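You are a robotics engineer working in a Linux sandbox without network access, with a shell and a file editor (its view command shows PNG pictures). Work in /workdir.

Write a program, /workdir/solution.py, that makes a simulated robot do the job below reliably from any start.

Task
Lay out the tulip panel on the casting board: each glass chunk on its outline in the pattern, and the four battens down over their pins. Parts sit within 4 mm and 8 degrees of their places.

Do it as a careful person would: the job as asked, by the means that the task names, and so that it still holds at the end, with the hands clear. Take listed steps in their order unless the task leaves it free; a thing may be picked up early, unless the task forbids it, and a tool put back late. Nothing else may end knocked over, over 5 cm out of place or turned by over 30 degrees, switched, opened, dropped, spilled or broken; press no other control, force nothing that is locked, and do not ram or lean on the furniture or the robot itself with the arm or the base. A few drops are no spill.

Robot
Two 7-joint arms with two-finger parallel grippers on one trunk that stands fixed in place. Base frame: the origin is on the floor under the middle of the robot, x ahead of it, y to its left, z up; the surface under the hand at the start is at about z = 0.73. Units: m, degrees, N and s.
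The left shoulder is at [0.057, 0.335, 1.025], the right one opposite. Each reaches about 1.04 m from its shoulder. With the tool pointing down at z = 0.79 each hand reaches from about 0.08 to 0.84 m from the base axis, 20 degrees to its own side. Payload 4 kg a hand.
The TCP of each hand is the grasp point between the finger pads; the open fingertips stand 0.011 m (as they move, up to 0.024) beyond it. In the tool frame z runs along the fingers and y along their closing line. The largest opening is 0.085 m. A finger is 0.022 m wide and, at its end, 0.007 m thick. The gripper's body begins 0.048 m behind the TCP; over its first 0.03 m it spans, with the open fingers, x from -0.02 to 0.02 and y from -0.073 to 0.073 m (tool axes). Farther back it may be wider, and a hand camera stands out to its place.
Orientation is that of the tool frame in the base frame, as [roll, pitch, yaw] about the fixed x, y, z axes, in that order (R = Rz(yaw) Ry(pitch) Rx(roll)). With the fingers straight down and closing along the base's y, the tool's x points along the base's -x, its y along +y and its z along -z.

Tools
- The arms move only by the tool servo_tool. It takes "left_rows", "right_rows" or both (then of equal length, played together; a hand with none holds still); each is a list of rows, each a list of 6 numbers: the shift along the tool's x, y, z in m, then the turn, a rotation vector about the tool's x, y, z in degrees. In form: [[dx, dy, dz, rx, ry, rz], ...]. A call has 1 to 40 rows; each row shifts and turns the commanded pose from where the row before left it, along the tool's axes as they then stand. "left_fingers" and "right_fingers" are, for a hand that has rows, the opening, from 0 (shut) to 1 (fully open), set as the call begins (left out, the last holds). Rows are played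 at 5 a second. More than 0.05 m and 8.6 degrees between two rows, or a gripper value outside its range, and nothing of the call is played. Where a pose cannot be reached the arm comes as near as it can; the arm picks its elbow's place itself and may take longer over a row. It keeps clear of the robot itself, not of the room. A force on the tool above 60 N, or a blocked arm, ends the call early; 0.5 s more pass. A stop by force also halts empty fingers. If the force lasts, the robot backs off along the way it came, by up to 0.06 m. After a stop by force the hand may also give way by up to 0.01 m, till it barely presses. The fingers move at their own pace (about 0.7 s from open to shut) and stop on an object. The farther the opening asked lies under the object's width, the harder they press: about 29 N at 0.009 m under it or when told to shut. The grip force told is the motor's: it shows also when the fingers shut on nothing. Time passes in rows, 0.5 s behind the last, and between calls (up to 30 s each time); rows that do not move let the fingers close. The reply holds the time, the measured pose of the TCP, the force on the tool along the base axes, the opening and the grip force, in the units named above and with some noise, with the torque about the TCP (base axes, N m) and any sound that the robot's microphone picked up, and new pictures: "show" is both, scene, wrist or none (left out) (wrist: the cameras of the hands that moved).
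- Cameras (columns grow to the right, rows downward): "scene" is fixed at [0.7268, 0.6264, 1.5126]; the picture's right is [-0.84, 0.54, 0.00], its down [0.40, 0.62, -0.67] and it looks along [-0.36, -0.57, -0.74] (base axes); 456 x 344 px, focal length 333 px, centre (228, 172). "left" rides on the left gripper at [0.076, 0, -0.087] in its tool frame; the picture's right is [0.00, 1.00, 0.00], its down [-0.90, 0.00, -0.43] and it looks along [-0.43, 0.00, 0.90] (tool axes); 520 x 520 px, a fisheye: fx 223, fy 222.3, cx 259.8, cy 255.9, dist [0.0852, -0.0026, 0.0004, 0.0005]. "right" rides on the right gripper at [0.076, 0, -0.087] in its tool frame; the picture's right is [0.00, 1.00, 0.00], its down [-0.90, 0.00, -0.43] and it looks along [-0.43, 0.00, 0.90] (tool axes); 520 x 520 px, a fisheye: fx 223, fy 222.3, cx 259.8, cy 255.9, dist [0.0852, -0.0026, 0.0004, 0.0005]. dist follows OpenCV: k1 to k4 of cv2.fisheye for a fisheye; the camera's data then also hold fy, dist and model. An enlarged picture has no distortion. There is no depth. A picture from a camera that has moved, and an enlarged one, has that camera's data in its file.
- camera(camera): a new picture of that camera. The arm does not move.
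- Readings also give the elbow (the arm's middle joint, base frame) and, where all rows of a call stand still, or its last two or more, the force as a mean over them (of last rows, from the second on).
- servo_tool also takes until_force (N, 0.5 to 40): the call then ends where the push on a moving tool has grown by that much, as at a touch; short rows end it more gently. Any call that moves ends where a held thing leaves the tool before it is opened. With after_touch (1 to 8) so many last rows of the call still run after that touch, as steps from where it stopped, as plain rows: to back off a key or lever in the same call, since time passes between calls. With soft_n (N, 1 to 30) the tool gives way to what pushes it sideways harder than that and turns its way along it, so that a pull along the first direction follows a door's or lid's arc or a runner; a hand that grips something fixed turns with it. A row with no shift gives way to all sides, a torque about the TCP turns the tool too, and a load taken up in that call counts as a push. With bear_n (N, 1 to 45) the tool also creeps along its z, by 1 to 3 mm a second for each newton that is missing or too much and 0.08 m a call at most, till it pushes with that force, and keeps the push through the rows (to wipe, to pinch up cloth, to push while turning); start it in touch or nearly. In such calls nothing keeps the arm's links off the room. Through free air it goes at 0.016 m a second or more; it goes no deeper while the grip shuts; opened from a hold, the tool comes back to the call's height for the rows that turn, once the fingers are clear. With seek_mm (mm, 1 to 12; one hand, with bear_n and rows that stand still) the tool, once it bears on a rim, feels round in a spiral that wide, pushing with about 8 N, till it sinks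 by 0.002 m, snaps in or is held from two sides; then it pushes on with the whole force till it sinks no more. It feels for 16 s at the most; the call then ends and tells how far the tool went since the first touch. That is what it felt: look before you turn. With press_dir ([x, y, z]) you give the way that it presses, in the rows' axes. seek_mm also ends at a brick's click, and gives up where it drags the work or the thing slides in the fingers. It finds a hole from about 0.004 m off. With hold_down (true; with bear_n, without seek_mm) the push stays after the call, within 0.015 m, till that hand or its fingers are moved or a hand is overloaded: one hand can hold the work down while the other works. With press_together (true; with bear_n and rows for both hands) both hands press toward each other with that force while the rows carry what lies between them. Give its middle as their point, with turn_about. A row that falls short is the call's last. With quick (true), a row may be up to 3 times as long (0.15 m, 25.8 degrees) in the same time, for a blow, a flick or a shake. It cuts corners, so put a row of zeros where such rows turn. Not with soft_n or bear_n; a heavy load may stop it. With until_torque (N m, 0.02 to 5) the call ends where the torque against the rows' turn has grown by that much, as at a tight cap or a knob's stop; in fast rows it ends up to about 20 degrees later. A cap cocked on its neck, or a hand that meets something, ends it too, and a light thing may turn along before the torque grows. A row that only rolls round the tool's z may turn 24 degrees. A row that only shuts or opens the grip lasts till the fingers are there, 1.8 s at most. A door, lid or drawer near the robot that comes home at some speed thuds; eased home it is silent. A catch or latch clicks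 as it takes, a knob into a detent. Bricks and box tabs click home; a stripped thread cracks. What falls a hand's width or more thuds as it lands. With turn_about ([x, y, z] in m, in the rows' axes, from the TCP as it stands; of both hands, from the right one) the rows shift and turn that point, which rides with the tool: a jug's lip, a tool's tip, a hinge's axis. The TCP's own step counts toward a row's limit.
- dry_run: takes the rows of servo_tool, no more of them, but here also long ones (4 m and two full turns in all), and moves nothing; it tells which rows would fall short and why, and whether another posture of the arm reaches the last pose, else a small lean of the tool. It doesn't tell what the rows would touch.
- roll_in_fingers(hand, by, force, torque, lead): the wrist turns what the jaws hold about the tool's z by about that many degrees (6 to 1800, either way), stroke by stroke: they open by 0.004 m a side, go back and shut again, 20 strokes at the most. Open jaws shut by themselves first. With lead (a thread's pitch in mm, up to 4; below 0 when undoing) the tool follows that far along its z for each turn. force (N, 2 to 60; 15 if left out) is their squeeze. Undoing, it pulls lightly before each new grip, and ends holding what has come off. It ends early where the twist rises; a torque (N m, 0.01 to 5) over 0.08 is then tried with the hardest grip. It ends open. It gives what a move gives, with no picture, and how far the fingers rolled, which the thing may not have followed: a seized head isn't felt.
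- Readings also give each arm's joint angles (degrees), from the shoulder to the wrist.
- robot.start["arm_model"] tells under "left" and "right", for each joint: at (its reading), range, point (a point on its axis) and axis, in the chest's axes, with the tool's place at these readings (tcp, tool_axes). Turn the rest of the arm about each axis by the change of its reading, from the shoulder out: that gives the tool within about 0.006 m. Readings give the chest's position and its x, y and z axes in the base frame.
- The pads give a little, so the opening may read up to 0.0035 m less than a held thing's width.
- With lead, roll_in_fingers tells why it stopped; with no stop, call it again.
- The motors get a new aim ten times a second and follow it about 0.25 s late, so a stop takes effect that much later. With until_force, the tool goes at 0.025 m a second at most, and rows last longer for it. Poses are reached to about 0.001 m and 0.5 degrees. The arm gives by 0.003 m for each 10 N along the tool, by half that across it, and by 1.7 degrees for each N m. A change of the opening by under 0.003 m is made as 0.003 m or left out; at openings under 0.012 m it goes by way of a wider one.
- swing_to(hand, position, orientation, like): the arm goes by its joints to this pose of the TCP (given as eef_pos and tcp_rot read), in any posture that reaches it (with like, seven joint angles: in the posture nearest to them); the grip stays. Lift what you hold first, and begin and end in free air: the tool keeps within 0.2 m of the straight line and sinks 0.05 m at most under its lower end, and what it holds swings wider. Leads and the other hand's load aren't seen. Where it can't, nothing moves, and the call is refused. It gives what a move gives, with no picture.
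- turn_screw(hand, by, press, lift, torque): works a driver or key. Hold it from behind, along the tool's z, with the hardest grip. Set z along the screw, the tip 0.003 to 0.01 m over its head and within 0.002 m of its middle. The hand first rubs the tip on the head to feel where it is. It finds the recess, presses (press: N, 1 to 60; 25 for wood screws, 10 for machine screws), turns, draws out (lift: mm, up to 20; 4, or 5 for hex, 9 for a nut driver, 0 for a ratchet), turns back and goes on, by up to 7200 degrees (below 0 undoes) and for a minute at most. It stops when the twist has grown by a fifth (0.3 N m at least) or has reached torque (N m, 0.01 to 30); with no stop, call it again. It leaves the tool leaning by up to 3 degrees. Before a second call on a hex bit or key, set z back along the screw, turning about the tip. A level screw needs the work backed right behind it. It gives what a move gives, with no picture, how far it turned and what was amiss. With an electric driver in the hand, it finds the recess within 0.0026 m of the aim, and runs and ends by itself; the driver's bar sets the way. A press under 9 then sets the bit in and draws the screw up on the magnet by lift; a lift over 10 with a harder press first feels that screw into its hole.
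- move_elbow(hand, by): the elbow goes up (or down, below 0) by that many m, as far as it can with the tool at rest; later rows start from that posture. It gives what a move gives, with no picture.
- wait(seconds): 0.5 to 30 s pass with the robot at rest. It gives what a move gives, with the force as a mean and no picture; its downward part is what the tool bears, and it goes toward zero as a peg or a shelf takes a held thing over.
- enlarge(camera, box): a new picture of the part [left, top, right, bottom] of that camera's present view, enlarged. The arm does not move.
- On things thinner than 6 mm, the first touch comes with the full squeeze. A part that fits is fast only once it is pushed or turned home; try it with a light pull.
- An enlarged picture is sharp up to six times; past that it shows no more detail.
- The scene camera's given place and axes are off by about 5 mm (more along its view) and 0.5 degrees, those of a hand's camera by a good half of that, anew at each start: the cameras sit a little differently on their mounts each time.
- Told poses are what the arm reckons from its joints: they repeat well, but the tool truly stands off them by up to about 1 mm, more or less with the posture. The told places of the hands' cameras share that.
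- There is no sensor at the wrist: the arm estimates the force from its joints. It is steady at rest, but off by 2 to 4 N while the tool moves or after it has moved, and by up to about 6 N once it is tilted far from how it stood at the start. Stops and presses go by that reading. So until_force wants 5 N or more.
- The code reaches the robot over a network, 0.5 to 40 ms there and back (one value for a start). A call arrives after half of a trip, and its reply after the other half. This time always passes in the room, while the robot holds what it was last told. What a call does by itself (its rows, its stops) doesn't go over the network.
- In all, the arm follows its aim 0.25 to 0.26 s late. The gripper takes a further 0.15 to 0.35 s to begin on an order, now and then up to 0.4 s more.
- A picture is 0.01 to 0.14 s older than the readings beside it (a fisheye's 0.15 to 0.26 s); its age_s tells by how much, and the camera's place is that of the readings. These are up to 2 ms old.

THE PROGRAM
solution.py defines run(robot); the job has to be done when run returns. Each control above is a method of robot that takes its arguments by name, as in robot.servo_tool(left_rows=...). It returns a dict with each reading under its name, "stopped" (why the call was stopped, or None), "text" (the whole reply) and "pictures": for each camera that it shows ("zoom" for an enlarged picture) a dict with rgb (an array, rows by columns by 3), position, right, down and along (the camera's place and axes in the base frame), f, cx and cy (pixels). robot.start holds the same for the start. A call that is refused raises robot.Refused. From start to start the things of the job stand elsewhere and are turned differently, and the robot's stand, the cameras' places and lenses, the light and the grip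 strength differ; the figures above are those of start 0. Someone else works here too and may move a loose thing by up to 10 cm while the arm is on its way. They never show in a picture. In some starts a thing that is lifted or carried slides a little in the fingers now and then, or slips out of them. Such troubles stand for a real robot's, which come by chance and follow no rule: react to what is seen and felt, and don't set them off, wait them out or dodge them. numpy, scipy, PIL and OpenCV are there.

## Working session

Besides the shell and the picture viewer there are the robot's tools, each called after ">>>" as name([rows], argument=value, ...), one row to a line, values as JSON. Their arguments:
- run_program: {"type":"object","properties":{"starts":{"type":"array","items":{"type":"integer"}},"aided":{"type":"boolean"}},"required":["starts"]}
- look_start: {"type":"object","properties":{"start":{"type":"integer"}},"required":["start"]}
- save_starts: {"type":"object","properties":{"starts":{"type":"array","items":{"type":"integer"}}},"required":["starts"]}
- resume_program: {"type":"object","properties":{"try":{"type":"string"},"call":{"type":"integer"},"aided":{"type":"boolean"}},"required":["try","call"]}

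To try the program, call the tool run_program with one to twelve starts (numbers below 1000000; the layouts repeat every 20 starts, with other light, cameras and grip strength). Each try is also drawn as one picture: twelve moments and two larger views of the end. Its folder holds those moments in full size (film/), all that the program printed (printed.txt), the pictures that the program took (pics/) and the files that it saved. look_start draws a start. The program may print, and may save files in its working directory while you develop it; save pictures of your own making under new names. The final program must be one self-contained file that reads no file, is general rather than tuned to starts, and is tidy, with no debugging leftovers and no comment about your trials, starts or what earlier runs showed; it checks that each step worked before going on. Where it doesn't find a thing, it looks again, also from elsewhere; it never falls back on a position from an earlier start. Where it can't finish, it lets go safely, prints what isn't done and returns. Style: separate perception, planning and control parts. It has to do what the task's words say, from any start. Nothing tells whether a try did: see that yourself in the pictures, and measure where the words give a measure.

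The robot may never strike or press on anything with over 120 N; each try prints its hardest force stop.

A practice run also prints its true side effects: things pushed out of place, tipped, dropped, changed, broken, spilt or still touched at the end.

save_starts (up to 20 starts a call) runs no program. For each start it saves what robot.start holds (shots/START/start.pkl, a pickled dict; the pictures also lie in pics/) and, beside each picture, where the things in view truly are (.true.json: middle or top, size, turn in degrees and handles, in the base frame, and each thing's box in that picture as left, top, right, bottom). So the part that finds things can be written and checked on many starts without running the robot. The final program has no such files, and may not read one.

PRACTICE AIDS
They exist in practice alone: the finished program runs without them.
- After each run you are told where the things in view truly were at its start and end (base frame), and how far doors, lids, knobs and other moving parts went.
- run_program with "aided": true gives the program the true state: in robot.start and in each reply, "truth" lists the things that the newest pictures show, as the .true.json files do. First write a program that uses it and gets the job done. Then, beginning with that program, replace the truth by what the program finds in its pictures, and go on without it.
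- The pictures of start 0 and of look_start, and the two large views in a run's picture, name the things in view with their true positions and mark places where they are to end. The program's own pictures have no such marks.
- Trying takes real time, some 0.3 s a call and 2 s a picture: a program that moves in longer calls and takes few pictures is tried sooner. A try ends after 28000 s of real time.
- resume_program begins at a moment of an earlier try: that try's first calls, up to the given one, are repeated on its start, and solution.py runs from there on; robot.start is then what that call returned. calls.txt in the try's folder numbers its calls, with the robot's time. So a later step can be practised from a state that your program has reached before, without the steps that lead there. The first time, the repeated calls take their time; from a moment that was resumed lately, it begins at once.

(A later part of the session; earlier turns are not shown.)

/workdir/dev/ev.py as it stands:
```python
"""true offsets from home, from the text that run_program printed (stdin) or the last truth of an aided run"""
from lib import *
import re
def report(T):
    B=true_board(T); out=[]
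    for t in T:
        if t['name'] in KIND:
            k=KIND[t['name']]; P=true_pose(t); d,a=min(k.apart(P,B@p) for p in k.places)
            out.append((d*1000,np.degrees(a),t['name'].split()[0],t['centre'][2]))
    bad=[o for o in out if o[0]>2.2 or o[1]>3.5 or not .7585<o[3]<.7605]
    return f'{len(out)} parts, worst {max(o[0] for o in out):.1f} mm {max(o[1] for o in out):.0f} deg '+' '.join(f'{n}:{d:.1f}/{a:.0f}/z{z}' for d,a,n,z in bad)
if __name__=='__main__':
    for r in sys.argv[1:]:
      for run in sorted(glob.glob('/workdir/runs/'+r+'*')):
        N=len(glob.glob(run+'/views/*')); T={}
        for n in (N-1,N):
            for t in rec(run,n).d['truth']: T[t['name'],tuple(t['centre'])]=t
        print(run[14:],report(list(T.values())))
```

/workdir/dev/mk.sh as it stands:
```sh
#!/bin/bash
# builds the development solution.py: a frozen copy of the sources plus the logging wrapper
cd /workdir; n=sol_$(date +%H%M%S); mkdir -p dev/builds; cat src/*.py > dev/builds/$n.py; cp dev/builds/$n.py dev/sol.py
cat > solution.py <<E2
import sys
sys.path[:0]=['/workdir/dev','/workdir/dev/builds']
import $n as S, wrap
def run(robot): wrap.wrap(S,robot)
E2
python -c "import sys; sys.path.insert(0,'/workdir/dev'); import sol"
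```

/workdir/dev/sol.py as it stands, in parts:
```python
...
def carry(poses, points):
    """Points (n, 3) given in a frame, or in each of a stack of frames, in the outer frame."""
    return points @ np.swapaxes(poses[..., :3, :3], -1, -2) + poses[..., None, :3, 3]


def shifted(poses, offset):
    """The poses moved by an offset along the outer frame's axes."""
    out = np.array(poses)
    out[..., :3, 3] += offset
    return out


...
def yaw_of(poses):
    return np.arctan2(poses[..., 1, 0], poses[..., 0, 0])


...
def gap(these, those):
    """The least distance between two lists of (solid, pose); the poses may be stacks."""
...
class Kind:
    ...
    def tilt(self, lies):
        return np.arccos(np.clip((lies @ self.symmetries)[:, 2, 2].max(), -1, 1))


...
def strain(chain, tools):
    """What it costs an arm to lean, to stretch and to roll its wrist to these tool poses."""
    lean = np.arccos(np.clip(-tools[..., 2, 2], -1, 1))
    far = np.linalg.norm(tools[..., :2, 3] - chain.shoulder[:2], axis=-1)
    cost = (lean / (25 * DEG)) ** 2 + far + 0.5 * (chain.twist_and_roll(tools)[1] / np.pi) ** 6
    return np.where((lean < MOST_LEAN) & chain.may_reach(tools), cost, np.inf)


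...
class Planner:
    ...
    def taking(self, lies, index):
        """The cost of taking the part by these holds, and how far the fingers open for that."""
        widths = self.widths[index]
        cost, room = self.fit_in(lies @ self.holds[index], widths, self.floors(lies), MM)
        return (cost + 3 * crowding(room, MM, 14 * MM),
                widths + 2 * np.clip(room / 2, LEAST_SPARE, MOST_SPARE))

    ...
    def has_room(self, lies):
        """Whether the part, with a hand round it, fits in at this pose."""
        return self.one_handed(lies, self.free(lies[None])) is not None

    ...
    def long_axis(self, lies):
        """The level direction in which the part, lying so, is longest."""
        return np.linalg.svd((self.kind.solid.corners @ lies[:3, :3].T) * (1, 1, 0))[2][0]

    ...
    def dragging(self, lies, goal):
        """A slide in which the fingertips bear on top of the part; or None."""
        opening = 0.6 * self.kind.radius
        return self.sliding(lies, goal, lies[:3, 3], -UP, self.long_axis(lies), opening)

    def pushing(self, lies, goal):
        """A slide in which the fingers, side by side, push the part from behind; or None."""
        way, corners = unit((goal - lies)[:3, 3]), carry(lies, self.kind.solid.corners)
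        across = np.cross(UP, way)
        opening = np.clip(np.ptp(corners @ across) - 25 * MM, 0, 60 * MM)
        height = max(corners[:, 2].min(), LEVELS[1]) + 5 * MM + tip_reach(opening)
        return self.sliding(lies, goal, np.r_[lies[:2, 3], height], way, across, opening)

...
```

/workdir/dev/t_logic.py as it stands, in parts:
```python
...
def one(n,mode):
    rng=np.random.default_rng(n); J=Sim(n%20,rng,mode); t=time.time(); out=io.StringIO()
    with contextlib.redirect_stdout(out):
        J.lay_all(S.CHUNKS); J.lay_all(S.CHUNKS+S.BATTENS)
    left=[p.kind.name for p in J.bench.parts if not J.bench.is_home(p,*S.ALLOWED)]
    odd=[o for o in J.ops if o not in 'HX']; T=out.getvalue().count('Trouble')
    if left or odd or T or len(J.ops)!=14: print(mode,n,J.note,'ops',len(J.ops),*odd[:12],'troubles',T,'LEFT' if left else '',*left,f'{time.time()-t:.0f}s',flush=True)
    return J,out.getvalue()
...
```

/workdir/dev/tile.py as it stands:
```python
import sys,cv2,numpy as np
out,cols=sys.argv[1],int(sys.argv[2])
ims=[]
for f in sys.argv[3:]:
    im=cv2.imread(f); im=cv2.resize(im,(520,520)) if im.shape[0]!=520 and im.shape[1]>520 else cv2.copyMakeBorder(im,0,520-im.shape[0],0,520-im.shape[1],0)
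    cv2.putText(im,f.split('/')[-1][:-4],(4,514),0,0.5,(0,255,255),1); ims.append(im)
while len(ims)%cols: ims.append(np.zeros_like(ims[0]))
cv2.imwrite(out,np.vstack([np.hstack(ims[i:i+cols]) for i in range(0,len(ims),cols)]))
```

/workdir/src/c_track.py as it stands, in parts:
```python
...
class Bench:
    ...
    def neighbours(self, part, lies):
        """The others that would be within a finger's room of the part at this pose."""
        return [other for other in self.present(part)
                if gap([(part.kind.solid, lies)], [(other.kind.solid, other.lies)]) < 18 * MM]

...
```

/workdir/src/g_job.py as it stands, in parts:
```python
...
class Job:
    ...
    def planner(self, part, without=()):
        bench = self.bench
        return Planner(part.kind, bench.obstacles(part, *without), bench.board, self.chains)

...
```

```bash
cd /workdir; P=runs/035_start126/pics; python dev/tile.py view/p126.png 3 $P/181_*.png $P/184_*.png $P/187_*.png $P/193_*.png $P/197_*.png $P/218_*.png; sed -n 165,235p runs/035_start126/calls.txt | awk '{printf "%s:%s%s ",$1,$2,substr($4,1,2)}'
```

```text
165:424.5en 166:429.8se 167:429.9en 168:434.7se 169:434.7en 170:440.0se 171:440.1en 172:450.2se 173:450.2en 174:455.6se 175:455.6en 176:460.9se 177:460.9en 178:466.3se 179:466.3en 180:475.1se 181:475.1en 182:479.6se 183:480.8se 184:480.8ca 185:482.9se 186:486.6se 187:492.9se 188:500.4se 189:502.2se 190:503.3se 191:505.8se 192:508.2se 193:515.9se 194:516.0ca 195:521.8se 196:522.9se 197:524.1se 198:527.2se 199:527.2en 200:532.6se 201:532.6en 202:539.0se 203:542.0se 204:542.0en 205:547.4se 206:547.4en 207:554.0se 208:554.0en 209:558.4se 210:560.2se 211:560.2ca 212:562.0se 213:565.0se 214:565.0ca 215:570.6se 216:572.1se 217:573.3se 218:576.4se 219:576.4en 220:581.8se 221:581.8en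 222:587.8se 223:587.8en 224:593.2se 225:593.2en 226:599.1se 227:599.1en 228:603.5se 229:604.8se 230:604.8ca 231:606.5se 232:609.5se 233:609.5ca 234:615.6se 235:616.8se 
```

View /workdir/view/p126.png

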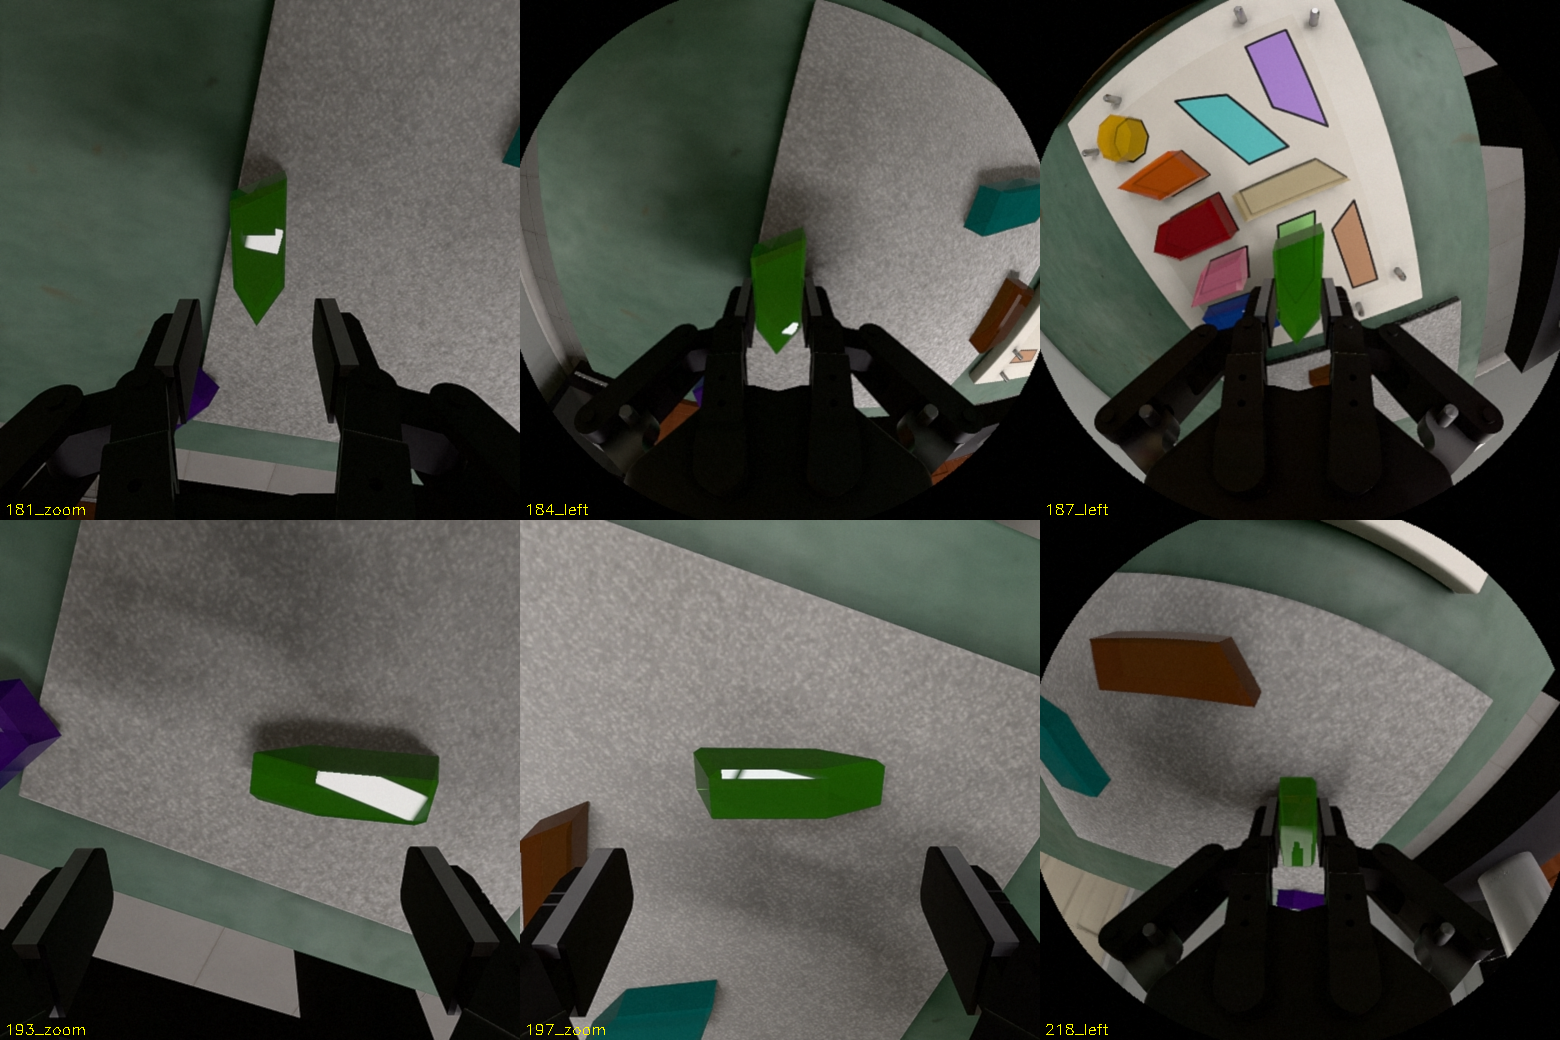

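```bash
cd /workdir/dev; export OMP_NUM_THREADS=1 OPENBLAS_NUM_THREADS=1; cat t_logic.py; timeout 500 python t_logic.py drop 574 575
```

```text
"""the job's logic with perfect eyes and hands, after an awkward disturbance"""
from lib import *
from t_plan import *
import io,contextlib
cv2.setNumThreads(1)
class Sim(S.Job):
    def __init__(J,s,rng,mode):
        P,B=parts_of(s); J.chains=chains_of(s); J.bench=S.Bench(); J.bench.board=B; J.rng=rng; J.ops=[]; J.mode=mode
        J.hands={h:types.SimpleNamespace(name=h,part=None,tool=S.pose((0.4,0,0.9))) for h in S.HANDS}
        for p in J.bench.parts:
            q=next(q for q in P if q[0] is p.kind); P[:]=[x for x in P if x is not q]
            lies=q[1]
            if 2<q[2]<80: lies=S.laid_flat(p.kind,lies,S.LEVELS[1:2])
            J.bench._take(p,1,lies)
        J.victim=J.bench.parts[rng.integers(14) if rng.random()<0.6 else rng.integers(4)]; J.note=''
    def disturb(J,p):
        k,B,rng=p.kind,J.bench,J.rng
        for n in range(3000):
            if J.mode=='shove':
                a=rng.uniform(0,7); lies=S.turned(S.shifted(p.lies,rng.uniform(.04,.1)*np.array([np.cos(a),np.sin(a),0])),S.UP*rng.normal(0,.04))
                if S.gap([(k.solid,lies)],[(S.BOARD,B.board)])<0.001: continue
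                want=0.008
            else:
                u=rng.uniform(0,1); at=u*p.centre+(1-u)*B.homes(p)[0][:3,3]+rng.normal(0,0.02,3)
                over=S.is_over(B.board,at); r=k.rests[0] if rng.random()<.4 else k.rests[rng.integers(len(k.rests))]
                lies=S.pose([*at[:2],0.748 if over else rng.choice([0.73,0.74])],S.UP*rng.uniform(0,7))@r
                if not over and S.gap([(k.solid,lies)],[(S.BOARD,B.board)])<0.0005: continue
                if S.gap([(k.solid,lies)],S.pins(B.board))<0: continue
                want=0.015
            g=S.gap([(k.solid,lies)],B.obstacles(p))
            if 0<g and (g<want or n>300): break
        else: return
        p.lies=lies; J.note=f'{p.kind.name} t{np.degrees(k.tilt(lies)):.0f} z{lies[2,3]*1000:.0f} gap{g*1000:.0f} {"on" if S.is_over(B.board,p.centre) else "off"}'
    def study(J,p):
        if p is J.victim: J.victim=None; J.disturb(p)
    def survey(J,c): pass
    def inspect(J): pass
    def empty_hands(J): pass
    def carry_home(J,p,m):
        p.lies=m.goal if p.kind.is_batten else S.shifted(m.goal,np.r_[J.rng.normal(0,0.0005,2),0]); J.ops.append('H' if m.meeting is None else 'X')
    def fetch(J,p,m): J.held=p; J.ops.append(('P' if m.meeting is None else 'PX')+':'+p.kind.name[:3])
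    def put_aside(J,h,m): J.held.lies=m.goal
    def slide(J,p,sl):
        p.slides+=1; J.ops.append('push' if sl.is_push else 'drag')
        if sl.is_push: d=(sl.end-sl.start)[:3,3]; p.lies=S.shifted(p.lies,d-0.005*S.unit(d))
        elif S.is_over(J.bench.board,p.centre): p.lies=sl.end@S.inverse(sl.start)@p.lies
def one(n,mode):
    rng=np.random.default_rng(n); J=Sim(n%20,rng,mode); t=time.time(); out=io.StringIO()
    with contextlib.redirect_stdout(out):
        J.lay_all(S.CHUNKS); J.lay_all(S.CHUNKS+S.BATTENS)
    left=[p.kind.name for p in J.bench.parts if not J.bench.is_home(p,*S.ALLOWED)]
    odd=[o for o in J.ops if o not in 'HX']; T=out.getvalue().count('Trouble')
    if left or odd or T or len(J.ops)!=14: print(mode,n,J.note,'ops',len(J.ops),*odd[:12],'troubles',T,'LEFT' if left else '',*left,f'{time.time()-t:.0f}s',flush=True)
    return J,out.getvalue()
if __name__=='__main__':
    for n in range(int(sys.argv[2]),int(sys.argv[3])): one(n,sys.argv[1])
    print('done')
drop 574 teal chunk t120 z746 gap6 off ops 13 troubles 8 LEFT teal chunk 130s
done
```

```bash
cd /workdir/dev; export OMP_NUM_THREADS=1 OPENBLAS_NUM_THREADS=1; cat > t_574.py <<'E'
from t_logic import *
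S.MOST_TRIES=2
J,out=one(574,'drop'); print(out)
p=[q for q in J.bench.parts if q.kind.colour=='teal'][0]; k=p.kind; B=J.bench
print(p.lies, 'board',B.board[:3,3],np.degrees(S.yaw_of(B.board)))
print('gap board',S.gap([(k.solid,p.lies)],[(S.BOARD,B.board)]),'near',[(o.kind.name,round(float(S.gap([(k.solid,p.lies)],[(o.kind.solid,o.lies)])),3)) for o in B.neighbours(p,p.lies)])
C=S.carry(p.lies,k.solid.corners); print('z range',C[:,2].min(),C[:,2].max(), 'rests',[(round(r[2,3]*1000,1),round(np.degrees(k.tilt(r)))) for r in k.rests])
pl=J.planner(p); print('has_room',pl.has_room(p.lies))
c=pl.taking(p.lies,np.arange(len(pl.holds)))[0]; st=S.strain(J.chains['left'],p.lies@pl.holds); print('holds',len(c),np.isfinite(c).sum(),np.isfinite(c+st).sum())
al=pl.long_axis(p.lies)
for w in [np.cross(S.UP,al),np.cross(al,S.UP),al,-al]:
    for d in S.CLEARING_SLIDES:
        g=S.shifted(p.lies,d*w); print(w,d,pl.pushing(p.lies,g) is not None,pl.dragging(p.lies,g) is not None,pl.has_room(g))
for dz in .0,.01:
    g=S.shifted(p.lies,np.r_[.55-p.lies[0,3],.45-p.lies[1,3],dz]); print('free place',dz,pl.has_room(g))
E
python t_574.py
```

```text
drop 574 teal chunk t120 z746 gap6 off ops 13 troubles 2 LEFT teal chunk 53s
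Trouble: no way was found to move the teal chunk.
Trouble: no way was found to move the teal chunk.

[[-0.66  0.15  0.73  0.47]
 [ 0.65  0.6   0.47  0.14]
 [-0.37  0.79 -0.49  0.75]
 [ 0.    0.    0.    1.  ]] board [ 0.44 -0.11  0.75] -89.99999999999999
gap board 0.061245670877035724 near []
z range 0.73 0.7635456753767556 rests [(np.float64(11.0), 0), (np.float64(11.0), 180), (np.float64(14.2), 90), (np.float64(13.3), 90), (np.float64(16.3), 120)]
has_room False
holds 4904 0 0
[-0.89 -0.46  0.  ] 0.03 True True False
[-0.89 -0.46  0.  ] 0.015 True True False
[-0.89 -0.46  0.  ] 0.06 True True False
[-0.89 -0.46  0.  ] 0.1 True True False
[ 0.89  0.46 -0.  ] 0.03 True True False
[ 0.89  0.46 -0.  ] 0.015 True True False
[ 0.89  0.46 -0.  ] 0.06 True True False
[ 0.89  0.46 -0.  ] 0.1 True True False
[-0.46  0.89  0.  ] 0.03 True True False
[-0.46  0.89  0.  ] 0.015 True True False
[-0.46  0.89  0.  ] 0.06 True True False
[-0.46  0.89  0.  ] 0.1 True True False
[ 0.46 -0.89 -0.  ] 0.03 True True False
[ 0.46 -0.89 -0.  ] 0.015 True True False
[ 0.46 -0.89 -0.  ] 0.06 True True False
[ 0.46 -0.89 -0.  ] 0.1 False False False
free place 0.0 False
free place 0.01 True
```

```bash
cd /workdir; dev/mk.sh; cat solution.py; cat dev/odd.sh
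```

```text
import sys
sys.path[:0]=['/workdir/dev','/workdir/dev/builds']
import sol_222358 as S, wrap
def run(robot): wrap.wrap(S,robot)
#!/bin/bash
# only the unusual lines of a run's log
for r in "$@"; do echo "== $r"; python - "$(ls -d /workdir/runs/$r* | head -1)" <<'P'
import sys,re
L=open(sys.argv[1]+'/log.txt').read().split('\n'); cur=''; shown=''
for l in L:
    odd=any(k in l for k in('TROUBLE','ODD','STOP','SOUND','NOT ','NO ','MISSING','SEEK','search','sought','FOUND','put_aside','hand_over','Traceback','Error','FINAL','move None','revise'))
    m=re.search(r'(LAY .*) (\d+)$',l)
    if m: cur=m[1]; odd=int(m[2])>1
    m=re.search(r'find .* v[\d,]+ (-?\d\.\d\d) .*?(?:err\[([^\]]*)\].*?)?(?:home (\S+) (\S+).*)?$',l)
    if m:
        e=[abs(float(x)) for x in m[2].split()] if m[2] else [0]
        odd|=float(m[1])<0.5 or max(e)>2 or bool(m[3] and (float(m[3])>2 or float(m[4])>3))
    m=re.search(r'res(\d+\.\d)',l); odd|=bool(m and float(m[1])>3.5)
    m=re.search(r'lowered \[([^\]]*)\]',l); odd|=bool(m and max(abs(float(x)) for x in m[1].split())>1.8)
    m=re.search(r'slide v\d+ \[([^\]]*)\] (\S+)',l); odd|=bool(m and (abs(float(m[1].split()[0]))>1 or float(m[2])<0.45))
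    if odd: print(re.sub(r' +',' ',l[6:])[:(260 if 'FINAL' in l else 150)], ('<'+cur[4:]+'>') if cur!=shown and 'LAY' not in l else ''); shown=cur
print('swings',sum('swing' in l for l in L),'real',L[-2][:5])
P
done
```

>>> run_program(starts=[118,127,107,85,119,98], aided=true)

```text
start 118: the program ran to its end; ended at 957 s after 376 calls; force stops 0; side effects: none; picture: runs/036_start118/film.png
truly, at the start (base frame, m): casting board middle [0.456, -0.06, 0.747], turned -163.0 degrees; long batten middle [0.482, -0.257, 0.752], turned 179.0 degrees; long batten middle [0.481, -0.357, 0.752], turned 179.0 degrees; short batten middle [0.481, -0.307, 0.752], turned 179.0 degrees; short batten middle [0.437, -0.425, 0.752], turned 23.0 degrees; red glass chunk middle [0.369, 0.278, 0.751], turned 83.0 degrees; pink glass chunk middle [0.622, 0.345, 0.751], turned 21.0 degrees; orange glass chunk middle [0.372, 0.149, 0.751], turned -79.0 degrees; cream glass chunk middle [0.371, 0.214, 0.751], turned -96.0 degrees; green glass chunk middle [0.469, 0.37, 0.751], turned 89.0 degrees; teal glass chunk middle [0.58, 0.249, 0.751], turned -34.0 degrees; yellow glass chunk middle [0.467, 0.218, 0.751], turned 27.0 degrees; blue glass chunk middle [0.582, 0.153, 0.751], turned -98.0 degrees; brown glass chunk middle [0.477, 0.151, 0.751], turned -173.0 degrees; purple glass chunk middle [0.316, 0.394, 0.746], turned -135.0 degrees; felt board middle [0.475, 0.247, 0.735], turned -89.0 degrees
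truly, at the end (base frame, m): casting board middle [0.456, -0.06, 0.747], turned -163.0 degrees; long batten middle [0.429, 0.034, 0.76], turned -164.0 degrees; long batten middle [0.484, -0.152, 0.76], turned -164.0 degrees; short batten middle [0.339, -0.094, 0.76], turned 106.0 degrees; short batten middle [0.574, -0.025, 0.76], turned 106.0 degrees; red glass chunk middle [0.468, -0.103, 0.759], turned -164.0 degrees; pink glass chunk middle [0.512, -0.091, 0.759], turned -164.0 degrees; orange glass chunk middle [0.428, -0.115, 0.759], turned -164.0 degrees; cream glass chunk middle [0.444, -0.02, 0.759], turned -164.0 degrees; green glass chunk middle [0.507, -0.017, 0.759], turned -163.0 degrees; teal glass chunk middle [0.396, -0.06, 0.759], turned -164.0 degrees; yellow glass chunk middle [0.389, -0.142, 0.759], turned 16.0 degrees; blue glass chunk middle [0.554, -0.078, 0.759], turned -164.0 degrees; brown glass chunk middle [0.499, 0.024, 0.759], turned -164.0 degrees; purple glass chunk middle [0.377, -0.017, 0.759], turned -164.0 degrees; batten board middle [0.481, -0.332, 0.735], turned -91.0 degrees
The panel is laid out.

start 127: the program ran to its end; ended at 951 s after 379 calls; force stops 0; side effects: none; picture: runs/036_start127/film.png
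truly, at the start (base frame, m): casting board middle [0.535, -0.163, 0.747], turned -91.0 degrees; long batten middle [0.583, -0.362, 0.752], turned 180.0 degrees; long batten middle [0.583, -0.462, 0.752], turned 180.0 degrees; short batten middle [0.583, -0.412, 0.752], turned 180.0 degrees; short batten middle [0.583, -0.512, 0.752], turned 180.0 degrees; red glass chunk middle [0.43, 0.123, 0.751], turned -123.0 degrees; pink glass chunk middle [0.643, 0.262, 0.751], turned 34.0 degrees; orange glass chunk middle [0.445, 0.031, 0.751], turned 15.0 degrees; cream glass chunk middle [0.537, 0.175, 0.751], turned 88.0 degrees; green glass chunk middle [0.547, 0.263, 0.751], turned -24.0 degrees; teal glass chunk middle [0.645, 0.164, 0.751], turned 60.0 degrees; yellow glass chunk middle [0.537, 0.117, 0.751], turned 83.0 degrees; blue glass chunk middle [0.627, 0.032, 0.751], turned -45.0 degrees; brown glass chunk middle [0.533, 0.049, 0.751], turned -174.0 degrees; purple glass chunk middle [0.364, 0.257, 0.748], turned -68.0 degrees; felt board middle [0.533, 0.145, 0.735], turned -90.0 degrees
truly, at the end (base frame, m): casting board middle [0.535, -0.163, 0.747], turned -91.0 degrees; long batten middle [0.632, -0.164, 0.76], turned -90.0 degrees; long batten middle [0.438, -0.161, 0.76], turned -91.0 degrees; short batten middle [0.533, -0.285, 0.76], turned 179.0 degrees; short batten middle [0.536, -0.041, 0.76], turned 179.0 degrees; red glass chunk middle [0.58, -0.163, 0.759], turned -90.0 degrees; pink glass chunk middle [0.582, -0.12, 0.759], turned -91.0 degrees; orange glass chunk middle [0.581, -0.206, 0.759], turned -91.0 degrees; cream glass chunk middle [0.495, -0.163, 0.759], turned -90.0 degrees; green glass chunk middle [0.513, -0.101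, 0.759], turned -91.0 degrees; teal glass chunk middle [0.517, -0.221, 0.759], turned -91.0 degrees; yellow glass chunk middle [0.594, -0.251, 0.759], turned 89.0 degrees; blue glass chunk middle [0.582, -0.076, 0.759], turned -90.0 degrees; brown glass chunk middle [0.47, -0.098, 0.759], turned -91.0 degrees; purple glass chunk middle [0.47, -0.225, 0.759], turned -91.0 degrees; batten board middle [0.583, -0.437, 0.735], turned -90.0 degrees
The panel is laid out.

start 107: the program ran to its end; ended at 1016 s after 392 calls; force stops 0; side effects: none; picture: runs/036_start107/film.png
truly, at the start (base frame, m): casting board middle [0.535, -0.163, 0.747], turned -91.0 degrees; long batten middle [0.583, -0.362, 0.752], turned 180.0 degrees; long batten middle [0.583, -0.462, 0.752], turned 180.0 degrees; short batten middle [0.583, -0.412, 0.752], turned 180.0 degrees; short batten middle [0.583, -0.512, 0.752], turned 180.0 degrees; red glass chunk middle [0.43, 0.123, 0.751], turned -123.0 degrees; pink glass chunk middle [0.643, 0.262, 0.751], turned 34.0 degrees; orange glass chunk middle [0.445, 0.031, 0.751], turned 15.0 degrees; cream glass chunk middle [0.537, 0.175, 0.751], turned 88.0 degrees; green glass chunk middle [0.547, 0.263, 0.751], turned -24.0 degrees; teal glass chunk middle [0.645, 0.164, 0.751], turned 60.0 degrees; yellow glass chunk middle [0.537, 0.117, 0.751], turned 83.0 degrees; blue glass chunk middle [0.627, 0.032, 0.751], turned -45.0 degrees; brown glass chunk middle [0.533, 0.049, 0.751], turned -174.0 degrees; purple glass chunk middle [0.364, 0.257, 0.748], turned -68.0 degrees; batten board middle [0.583, -0.437, 0.735], turned -90.0 degrees
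truly, at the end (base frame, m): casting board middle [0.6, -0.177, 0.747], turned -92.0 degrees; long batten middle [0.503, -0.173, 0.76], turned -92.0 degrees; long batten middle [0.697, -0.181, 0.76], turned -92.0 degrees; short batten middle [0.597, -0.3, 0.76], turned 178.0 degrees; short batten middle [0.604, -0.056, 0.76], turned 178.0 degrees; red glass chunk middle [0.645, -0.179, 0.759], turned -92.0 degrees; pink glass chunk middle [0.646, -0.135, 0.759], turned -92.0 degrees; orange glass chunk middle [0.643, -0.223, 0.759], turned -92.0 degrees; cream glass chunk middle [0.56, -0.176, 0.759], turned -92.0 degrees; green glass chunk middle [0.578, -0.115, 0.759], turned -92.0 degrees; teal glass chunk middle [0.579, -0.235, 0.759], turned -92.0 degrees; yellow glass chunk middle [0.657, -0.267, 0.759], turned 88.0 degrees; blue glass chunk middle [0.649, -0.092, 0.759], turned -92.0 degrees; brown glass chunk middle [0.535, -0.111, 0.759], turned -92.0 degrees; purple glass chunk middle [0.534, -0.24, 0.759], turned -92.0 degrees; batten board middle [0.583, -0.437, 0.735], turned -90.0 degrees
Trouble: the blue chunk slipped out of the fingers.
Trouble: the short batten slipped out of the fingers.
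The panel is laid out.

start 85: the program ran to its end; ended at 1114 s after 432 calls; force stops 0; side effects: none; picture: runs/036_start85/film.png
truly, at the start (base frame, m): casting board middle [0.425, -0.089, 0.747], turned -172.0 degrees; long batten middle [0.433, -0.27, 0.752], turned -180.0 degrees; long batten middle [0.433, -0.37, 0.752], turned -180.0 degrees; short batten middle [0.433, -0.32, 0.752], turned -180.0 degrees; short batten middle [0.506, -0.458, 0.749], turned 16.0 degrees; red glass chunk middle [0.33, 0.264, 0.751], turned -61.0 degrees; pink glass chunk middle [0.548, 0.371, 0.751], turned -109.0 degrees; orange glass chunk middle [0.399, 0.089, 0.741], turned -92.0 degrees; cream glass chunk middle [0.36, 0.204, 0.751], turned -81.0 degrees; green glass chunk middle [0.388, 0.336, 0.751], turned 178.0 degrees; teal glass chunk middle [0.51, 0.229, 0.751], turned -28.0 degrees; yellow glass chunk middle [0.433, 0.245, 0.751], turned -78.0 degrees; blue glass chunk middle [0.538, 0.149, 0.751], turned -99.0 degrees; brown glass chunk middle [0.433, 0.149, 0.751], turned -174.0 degrees; purple glass chunk middle [0.303, 0.399, 0.744], turned 174.0 degrees; felt board middle [0.433, 0.245, 0.735], turned -90.0 degrees
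truly, at the end (base frame, m): casting board middle [0.425, -0.089, 0.747], turned -172.0 degrees; long batten middle [0.413, 0.006, 0.76], turned -172.0 degrees; long batten middle [0.438, -0.185, 0.76], turned -172.0 degrees; short batten middle [0.304, -0.106, 0.76], turned 98.0 degrees; short batten middle [0.546, -0.073, 0.76], turned 98.0 degrees; red glass chunk middle [0.431, -0.135, 0.759], turned -173.0 degrees; pink glass chunk middle [0.476, -0.129, 0.759], turned -172.0 degrees; orange glass chunk middle [0.388, -0.14, 0.759], turned -173.0 degrees; cream glass chunk middle [0.42, -0.049, 0.759], turned -172.0 degrees; green glass chunk middle [0.483, -0.057, 0.759], turned -172.0 degrees; teal glass chunk middle [0.365, -0.08, 0.759], turned -172.0 degrees; yellow glass chunk middle [0.346, -0.16, 0.759], turned -37.0 degrees; blue glass chunk middle [0.516, -0.124, 0.759], turned -172.0 degrees; brown glass chunk middle [0.48, -0.015, 0.759], turned -172.0 degrees; purple glass chunk middle [0.353, -0.034, 0.759], turned -172.0 degrees; batten board middle [0.433, -0.345, 0.735], turned -90.0 degrees
Trouble: the red chunk slipped out of the fingers.
The panel is laid out.

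start 119: the program ran to its end; ended at 867 s after 349 calls; force stops 0; side effects: none; picture: runs/036_start119/film.png
truly, at the start (base frame, m): casting board middle [0.494, -0.054, 0.747], turned 4.0 degrees; long batten middle [0.408, -0.222, 0.742], turned 176.0 degrees; long batten middle [0.469, -0.372, 0.752], turned -177.0 degrees; short batten middle [0.446, -0.321, 0.752], turned 6.0 degrees; short batten middle [0.536, -0.409, 0.752], turned 2.0 degrees; red glass chunk middle [0.362, 0.276, 0.751], turned 83.0 degrees; pink glass chunk middle [0.615, 0.353, 0.751], turned -165.0 degrees; orange glass chunk middle [0.365, 0.147, 0.751], turned -79.0 degrees; cream glass chunk middle [0.363, 0.211, 0.751], turned -96.0 degrees; green glass chunk middle [0.473, 0.366, 0.751], turned -59.0 degrees; teal glass chunk middle [0.556, 0.23, 0.751], turned 3.0 degrees; yellow glass chunk middle [0.486, 0.252, 0.751], turned 135.0 degrees; blue glass chunk middle [0.575, 0.151, 0.751], turned -98.0 degrees; brown glass chunk middle [0.434, 0.141, 0.751], turned -107.0 degrees; purple glass chunk middle [0.343, 0.363, 0.751], turned 178.0 degrees; felt board middle [0.468, 0.245, 0.735], turned -89.0 degrees
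truly, at the end (base frame, m): casting board middle [0.494, -0.054, 0.747], turned 4.0 degrees; long batten middle [0.5, -0.15, 0.76], turned -176.0 degrees; long batten middle [0.488, 0.043, 0.76], turned -176.0 degrees; short batten middle [0.373, -0.062, 0.76], turned 94.0 degrees; short batten middle [0.616, -0.045, 0.76], turned 94.0 degrees; red glass chunk middle [0.491, -0.008, 0.759], turned 4.0 degrees; pink glass chunk middle [0.448, -0.011, 0.759], turned 4.0 degrees; orange glass chunk middle [0.535, -0.006, 0.759], turned 4.0 degrees; cream glass chunk middle [0.497, -0.094, 0.759], turned 5.0 degrees; green glass chunk middle [0.435, -0.082, 0.759], turned 4.0 degrees; teal glass chunk middle [0.553, -0.067, 0.759], turned 4.0 degrees; yellow glass chunk middle [0.579, 0.012, 0.759], turned 139.0 degrees; blue glass chunk middle [0.404, -0.012, 0.759], turned 4.0 degrees; brown glass chunk middle [0.434, -0.125, 0.759], turned 4.0 degrees; purple glass chunk middle [0.564, -0.112, 0.759], turned 4.0 degrees; batten board middle [0.467, -0.347, 0.735], turned -87.0 degrees
The panel is laid out.

start 98: the program ran to its end; ended at 830 s after 327 calls; force stops 0; side effects: none; picture: runs/036_start98/film.png
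truly, at the start (base frame, m): casting board middle [0.456, -0.059, 0.747], turned -163.0 degrees; long batten middle [0.482, -0.256, 0.752], turned 179.0 degrees; long batten middle [0.481, -0.356, 0.752], turned 179.0 degrees; short batten middle [0.482, -0.306, 0.752], turned 179.0 degrees; short batten middle [0.437, -0.425, 0.752], turned 23.0 degrees; red glass chunk middle [0.369, 0.278, 0.751], turned 83.0 degrees; pink glass chunk middle [0.622, 0.345, 0.751], turned 21.0 degrees; orange glass chunk middle [0.372, 0.149, 0.751], turned -79.0 degrees; cream glass chunk middle [0.37, 0.214, 0.751], turned -96.0 degrees; green glass chunk middle [0.469, 0.37, 0.751], turned 89.0 degrees; teal glass chunk middle [0.58, 0.25, 0.751], turned -34.0 degrees; yellow glass chunk middle [0.467, 0.218, 0.751], turned 27.0 degrees; blue glass chunk middle [0.582, 0.153, 0.751], turned -98.0 degrees; brown glass chunk middle [0.477, 0.151, 0.751], turned -173.0 degrees; purple glass chunk middle [0.316, 0.394, 0.746], turned -135.0 degrees; felt board middle [0.475, 0.247, 0.735], turned -89.0 degrees
truly, at the end (base frame, m): casting board middle [0.456, -0.059, 0.747], turned -163.0 degrees; long batten middle [0.485, -0.153, 0.76], turned -163.0 degrees; long batten middle [0.429, 0.033, 0.76], turned -163.0 degrees; short batten middle [0.34, -0.094, 0.76], turned 107.0 degrees; short batten middle [0.573, -0.025, 0.76], turned 107.0 degrees; red glass chunk middle [0.469, -0.102, 0.759], turned -163.0 degrees; pink glass chunk middle [0.512, -0.09, 0.759], turned -164.0 degrees; orange glass chunk middle [0.427, -0.115, 0.759], turned -163.0 degrees; cream glass chunk middle [0.444, -0.019, 0.759], turned -163.0 degrees; green glass chunk middle [0.508, -0.018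, 0.759], turned -163.0 degrees; teal glass chunk middle [0.395, -0.059, 0.759], turned -163.0 degrees; yellow glass chunk middle [0.39, -0.143, 0.759], turned 17.0 degrees; blue glass chunk middle [0.553, -0.079, 0.759], turned -163.0 degrees; brown glass chunk middle [0.499, 0.023, 0.759], turned -163.0 degrees; purple glass chunk middle [0.377, -0.018, 0.759], turned -163.0 degrees; batten board middle [0.481, -0.331, 0.735], turned -91.0 degrees
The panel is laid out.
```

```bash
cd /workdir/dev; python ev.py 036; ./odd.sh 036_start118 036_start127 036_start107 036_start85 036_start119 036_start98
```

```text
036_start107 14 parts, worst 1.7 mm 0 deg 
036_start118 14 parts, worst 2.2 mm 1 deg green:2.2/0/z0.759 purple:2.2/1/z0.759
036_start119 14 parts, worst 2.2 mm 1 deg 
036_start127 14 parts, worst 2.5 mm 1 deg orange:2.5/0/z0.759
036_start85 14 parts, worst 2.2 mm 1 deg 
036_start98 14 parts, worst 1.9 mm 1 deg 
== 036_start118
r 175 c68 revise blue chunk v27,28 0.70 at[557 -81 759] t0/0 err[-0.2 0.7 0. ] y-1 home 3.1 2.5 moved [2.3 0.4 0. ] <pink chunk>
r 175 c68 LAY blue chunk 2 
r 185 c72 find blue chunk v29,30 0.74 at[557 -81 759] t0/0 err[0.1 0.9 0. ] y-0 home 3.0 2.1  
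r 185 c72 ODD slide blue chunk 
r 201 c76 ODD drag [-2.7 -1.3 -0.2] short [2.6 0.9 0. ] 
r 263 c102 find orange chunk v38,39 0.69 at[ 424 -110 759] t0/0 err[-2.2 0.2 0. ] y-0 home 2.0 1.2 moved [-0. 2. -0.4] <orange chunk>
r 263 c102 revise pink chunk v38,39 0.75 at[508 -86 759] t0/0 err[-3.9 0.7 0. ] y1 home 1.3 0.1 moved [-1.7 0.8 0. ] 
r 318 c121 revise pink chunk v45,46 0.84 at[510 -86 759] t0/0 err[-2.1 0.7 0. ] y0 home 0.7 0.5 moved [ 1.3 -0.7 0. ] <red chunk>
r 354 c134 lowered [ 0.4 -0.3 2.1] [-0. -0.1 -0.2] F [-0.5 0.6 1. ] True <yellow chunk>
r 652 c256 LAY orange chunk 2 
r 662 c260 find orange chunk v99,100 0.76 at[ 425 -110 759] t0/0 err[-1.5 0.6 0. ] y-0 home 2.2 1.1  
r 662 c260 ODD slide orange chunk 
r 679 c264 ODD drag [-1.5 -1.6 -0.2] short [1.5 1.3 0.2] 
r 687 c269 LAY green chunk 2 
r 703 c273 find green chunk v103,104 0.82 at[503 -21 759] t0/0 err[-0.4 1. -0. ] y-1 home 2.1 0.0  
r 703 c273 ODD slide green chunk 
r 713 c276 ODD drag [ 1.4 -1.5 -0.2] short [-0.7 1.7 0.2] 
r 721 c282 find green chunk v105,106 0.83 at[503 -20 759] t0/0 err[-0.1 1.2 0. ] y-1 home 2.2 0.0  
r 776 c303 lowered [-0. -0.8 2.4] [-0.1 -0. -0.3] F [-0.1 -2.1 0.1] True <short batten>
r 819 c322 lowered [ 0.9 -0.7 16.3] [ 0.3 -0. 0.1] F [-0.7 -0.9 -0.8] True 
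r 825 c323 STOP ['seek'] stopped in row 1 (right hand): it sank and bears again, or is held from two sides; the commanded pose is now the measured one 
r 825 c323 sought [ -1.9 1.6 -16.2] 1, 1.0247] chest axes: [[1.0, 0.0, 0.0], [0.0, 1.0, 0.0], [0.0, 0.0, 1.0]] stopped in row 1 (right hand): it sank  
r 957 c376 FINAL lon 0.4 0.3 lon 0.6 0.4 sho 1.0 0.5 sho 0.8 0.1 blu 1.9 0.7 pin 0.8 0.1 ora 1.1 0.9 red 1.5 1.1 yel 1.0 0.5 cre 1.3 0.8 gre 2.4 0.0 tea 1.2 0.6 bro 1.6 0.2 pur 0.6 0.1 <long batten>
swings 0 real  1109
== 036_start127
r 510 c195 LAY cream chunk 2 
r 526 c199 find cream chunk v71,72 0.84 at[ 500 -163 759] t0/0 err[ 0.1 0.1 -0. ] y-0 home 2.1 0.3  
r 526 c199 ODD slide cream chunk 
r 535 c202 ODD drag [-2.1 0.3 -0.1] short [1.6 0.3 0.5] 
r 659 c253 find purple chunk v89,90 0.79 at[ 469 -232 759] t0/0 err[ 0.1 -0.6 0. ] y0 home 2.1 0.1  <purple chunk>
r 672 c261 LAY cream chunk 3 
r 700 c273 LAY cream chunk 4 
r 712 c277 ODD slide cream chunk 
r 720 c280 ODD drag [-1.9 0. -0.1] short [1.3 0.4 0.6] 
r 834 c332 revise brown chunk v121,122 0.33 at[469 -94 759] t0/0 err[-0.3 0.2 0. ] y-1 home 1.8 0.7  <short batten>
r 951 c379 FINAL lon 0.1 0.0 lon 0.7 0.1 sho 0.4 0.3 sho 1.0 0.1 blu 0.9 0.3 pin 1.9 0.0 ora 1.4 0.8 red 0.4 0.0 yel 0.8 0.4 cre 0.8 0.2 gre 1.8 0.7 tea 1.0 0.0 bro 2.0 0.3 pur 2.2 0.4 <long batten>
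swings 1 real  1003
== 036_start107
r 127 c42 STOP ['travel'] stopped in row 4 (right hand): the held thing left the tool; the commanded pose is now the measured one <blue chunk>
r 127 c42 TROUBLE travel the blue chunk slipped out of the fingers 
r 140 c48 LAY blue chunk 2 
r 167 c60 board NOT unmoved v26 
r 174 c64 NO board r v27,28 [ 534.7 -162.5 748.6] y-90.71 err[-65.3 14.5] 
r 174 c64 NO board r v27,28 [ 534.7 -162.5 748.6] y-90.71 err[-65.3 14.5] 
r 179 c66 FOUND board v29 [ 652. -208. 748.] y5.00 err[ 52. -31.] 
r 192 c70 NO board r v30,31 [ 534.7 -162.5 748.6] y-90.71 err[-65.3 14.5] 
r 192 c70 NO board r v30,31 [ 534.7 -162.5 748.6] y-90.71 err[-65.3 14.5] 
r 198 c72 FOUND board v32 [ 600. -180. 748.] y-90.00 err[ 0. -3.] 
r 664 c246 lowered [ 0.6 -0.8 3. ] [0. 0.1 0.2] F [ 0.5 -0.5 2.2] True <brown chunk>
r 788 c298 slide v112 [0. 0. 0.] 0.37 <short batten>
r 830 c316 STOP ['travel'] stopped in row 7 (right hand): the held thing left the tool; the commanded pose is now the measured one 
r 830 c316 TROUBLE travel the short batten slipped out of the fingers 
r 843 c322 LAY short batten 2 
r 887 c341 revise brown chunk v127,128 0.36 at[ 535 -107 759] t0/0 err[0.1 0.1 0. ] y0 home 1.2 0.0  
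r 898 c345 revise short batten v129,130 1.02 at[ 597 -301 760] t0/0 err[-0. -0.5 0. ] y0 home 2.3 0.0 moved [ 1. -1.3 0. ] <long batten>
r 934 c360 revise cream chunk v134,135 0.66 at[ 564 -177 759] t0/0 err[-0.3 -1.2 0. ] y0 home 1.6 0.3 moved [ 0.5 -1.5 0. ] 
r 934 c360 revise brown chunk v134,135 0.66 at[ 535 -109 759] t0/0 err[-0.2 -1.7 0. ] y-1 home 2.8 1.0 moved [-0.4 -1.5 0. ] 
r 934 c360 LAY brown chunk 2 
r1016 c392 FINAL lon 0.7 0.1 lon 0.7 0.2 sho 1.0 0.2 sho 1.2 0.1 blu 1.2 0.1 pin 1.1 0.1 ora 0.8 0.3 red 0.6 0.1 yel 0.4 0.6 cre 1.3 0.6 gre 0.7 0.1 tea 0.9 0.0 bro 2.3 0.2 pur 1.4 0.4 <long batten>
swings 1 real  1151
== 036_start85
r 84 c31 SEEK purple chunk 1 
r 84 c31 search 
r 372 c141 find orange chunk v56,57 0.80 at[ 388 -135 759] t0/0 err[ 0.2 -0.5 0. ] y0 home 2.6 0.5 moved [1.4 1.6 0. ] <orange chunk>
r 372 c141 LAY orange chunk 2 
r 382 c145 find orange chunk v58,59 0.81 at[ 388 -135 759] t0/0 err[ 0.1 -0.3 0. ] y0 home 2.5 0.5  
r 382 c145 ODD slide orange chunk 
r 395 c148 ODD drag [-1.9 -1.7 -0. ] short [2. 1.4 0.4] 
r 404 c154 find orange chunk v60,61 0.81 at[ 388 -135 759] t0/0 err[-0.1 -0.7 0. ] y-0 home 2.2 0.6  
r 435 c165 STOP ['travel'] stopped in row 4 (left hand): the held thing left the tool; the commanded pose is now the measured one <red chunk>
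r 435 c165 TROUBLE travel the red chunk slipped out of the fingers 
r 447 c171 revise green chunk v66,67,68 0.07 at[379 315 751] t0/0 err[-53.4 15.1 0. ] y32 MISSING  
r 447 c171 LAY red chunk 2 
r 620 c241 lowered [0.2 0.5 6.7] [ 0. -0.2 -0.1] F [-1.3 0.3 1.1] True <green chunk>
r 728 c286 LAY purple chunk 2 
r 775 c303 hand_over 
r 903 c349 LAY orange chunk 3 
r 912 c353 find orange chunk v131,132 0.78 at[ 387 -135 759] t0/0 err[-0.3 -0.7 0. ] y0 home 2.5 0.5  
r 912 c353 ODD slide orange chunk 
r 926 c356 ODD drag [-1.7 -1.8 -0. ] short [1.9 0.8 0.2] 
r1114 c432 FINAL lon 0.6 0.1 lon 0.9 0.0 sho 0.6 0.2 sho 0.5 0.0 blu 1.1 0.3 pin 1.2 0.5 ora 1.0 0.7 red 0.4 0.6 yel 0.2 0.1 cre 0.8 0.0 gre 0.9 0.0 tea 0.7 0.0 bro 1.5 0.3 pur 1.0 0.3 <long batten>
swings 6 real  1177
== 036_start119
r 181 c68 revise blue chunk v27,28 0.75 at[400 -10 759] t0/0 err[-0.7 -0.6 0. ] y0 home 2.5 0.6 moved [-2.1 -0.2 0. ] <pink chunk>
r 181 c68 LAY blue chunk 2 
r 190 c72 find blue chunk v29,30 0.78 at[400 -10 759] t0/0 err[-0.6 -0.4 0. ] y0 home 2.6 0.7  
r 190 c72 ODD slide blue chunk 
r 205 c76 ODD drag [ 2.4 1. -0. ] short [-0.1 -0.2 0.6] 
r 543 c217 find brown chunk v80,81 0.80 at[ 432 -127 759] t0/0 err[-0.4 0. -0. ] y0 home 3.1 0.2 moved [ 1.9 -0.8 0.2] <brown chunk>
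r 543 c217 LAY brown chunk 2 
r 551 c221 find brown chunk v82,83 0.81 at[ 432 -127 759] t0/0 err[-0.6 -0.2 0. ] y0 home 3.2 0.1  
r 551 c221 ODD slide brown chunk 
r 567 c225 ODD drag [-2.5 1.9 -0. ] short [ 0.8 -0.2 1.2] 
r 748 c302 revise brown chunk v111,112 0.55 at[ 427 -125 759] t0/0 err[-2.7 1.1 0. ] y0 home 2.3 0.4 moved [-2.5 0.5 0. ] <short batten>
r 825 c333 slide v124 [0. 0. 0.] 0.21 <long batten>
r 843 c340 revise brown chunk v125,126 0.44 at[ 432 -125 759] t0/0 err[2.2 0.5 0. ] y-0 home 2.0 0.1 moved [4.4 0.1 0. ] 
r 856 c348 revise brown chunk v127,128,129,130 0.41 at[ 430 -124 759] t0/0 err[0.2 1.4 0. ] y0 home 0.2 0.5 moved [-2.2 -0.1 0. ] 
r 867 c349 FINAL lon 0.4 0.3 lon 0.5 0.3 sho 0.9 0.1 sho 0.5 0.1 blu 0.5 0.1 pin 1.3 0.3 ora 0.2 0.2 red 0.1 0.8 yel 0.7 0.5 cre 0.3 0.5 gre 0.3 0.5 tea 1.4 0.1 bro 0.2 0.5 pur 0.6 0.1 
swings 1 real  1003
== 036_start98
r 421 c158 lowered [-0. 0.5 5.4] [0.2 0.2 0.4] F [ 0.1 -0.8 2.1] True <green chunk>
r 658 c257 LAY purple chunk 2 
r 830 c327 FINAL lon 0.6 0.0 lon 0.5 0.1 sho 1.0 0.0 sho 0.7 0.1 blu 0.8 0.0 pin 0.3 0.7 ora 0.8 0.2 red 1.0 0.2 yel 0.8 1.4 cre 1.6 0.4 gre 0.8 0.5 tea 0.6 0.4 bro 0.9 0.1 pur 1.5 0.5 <long batten>
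swings 0 real   968
```

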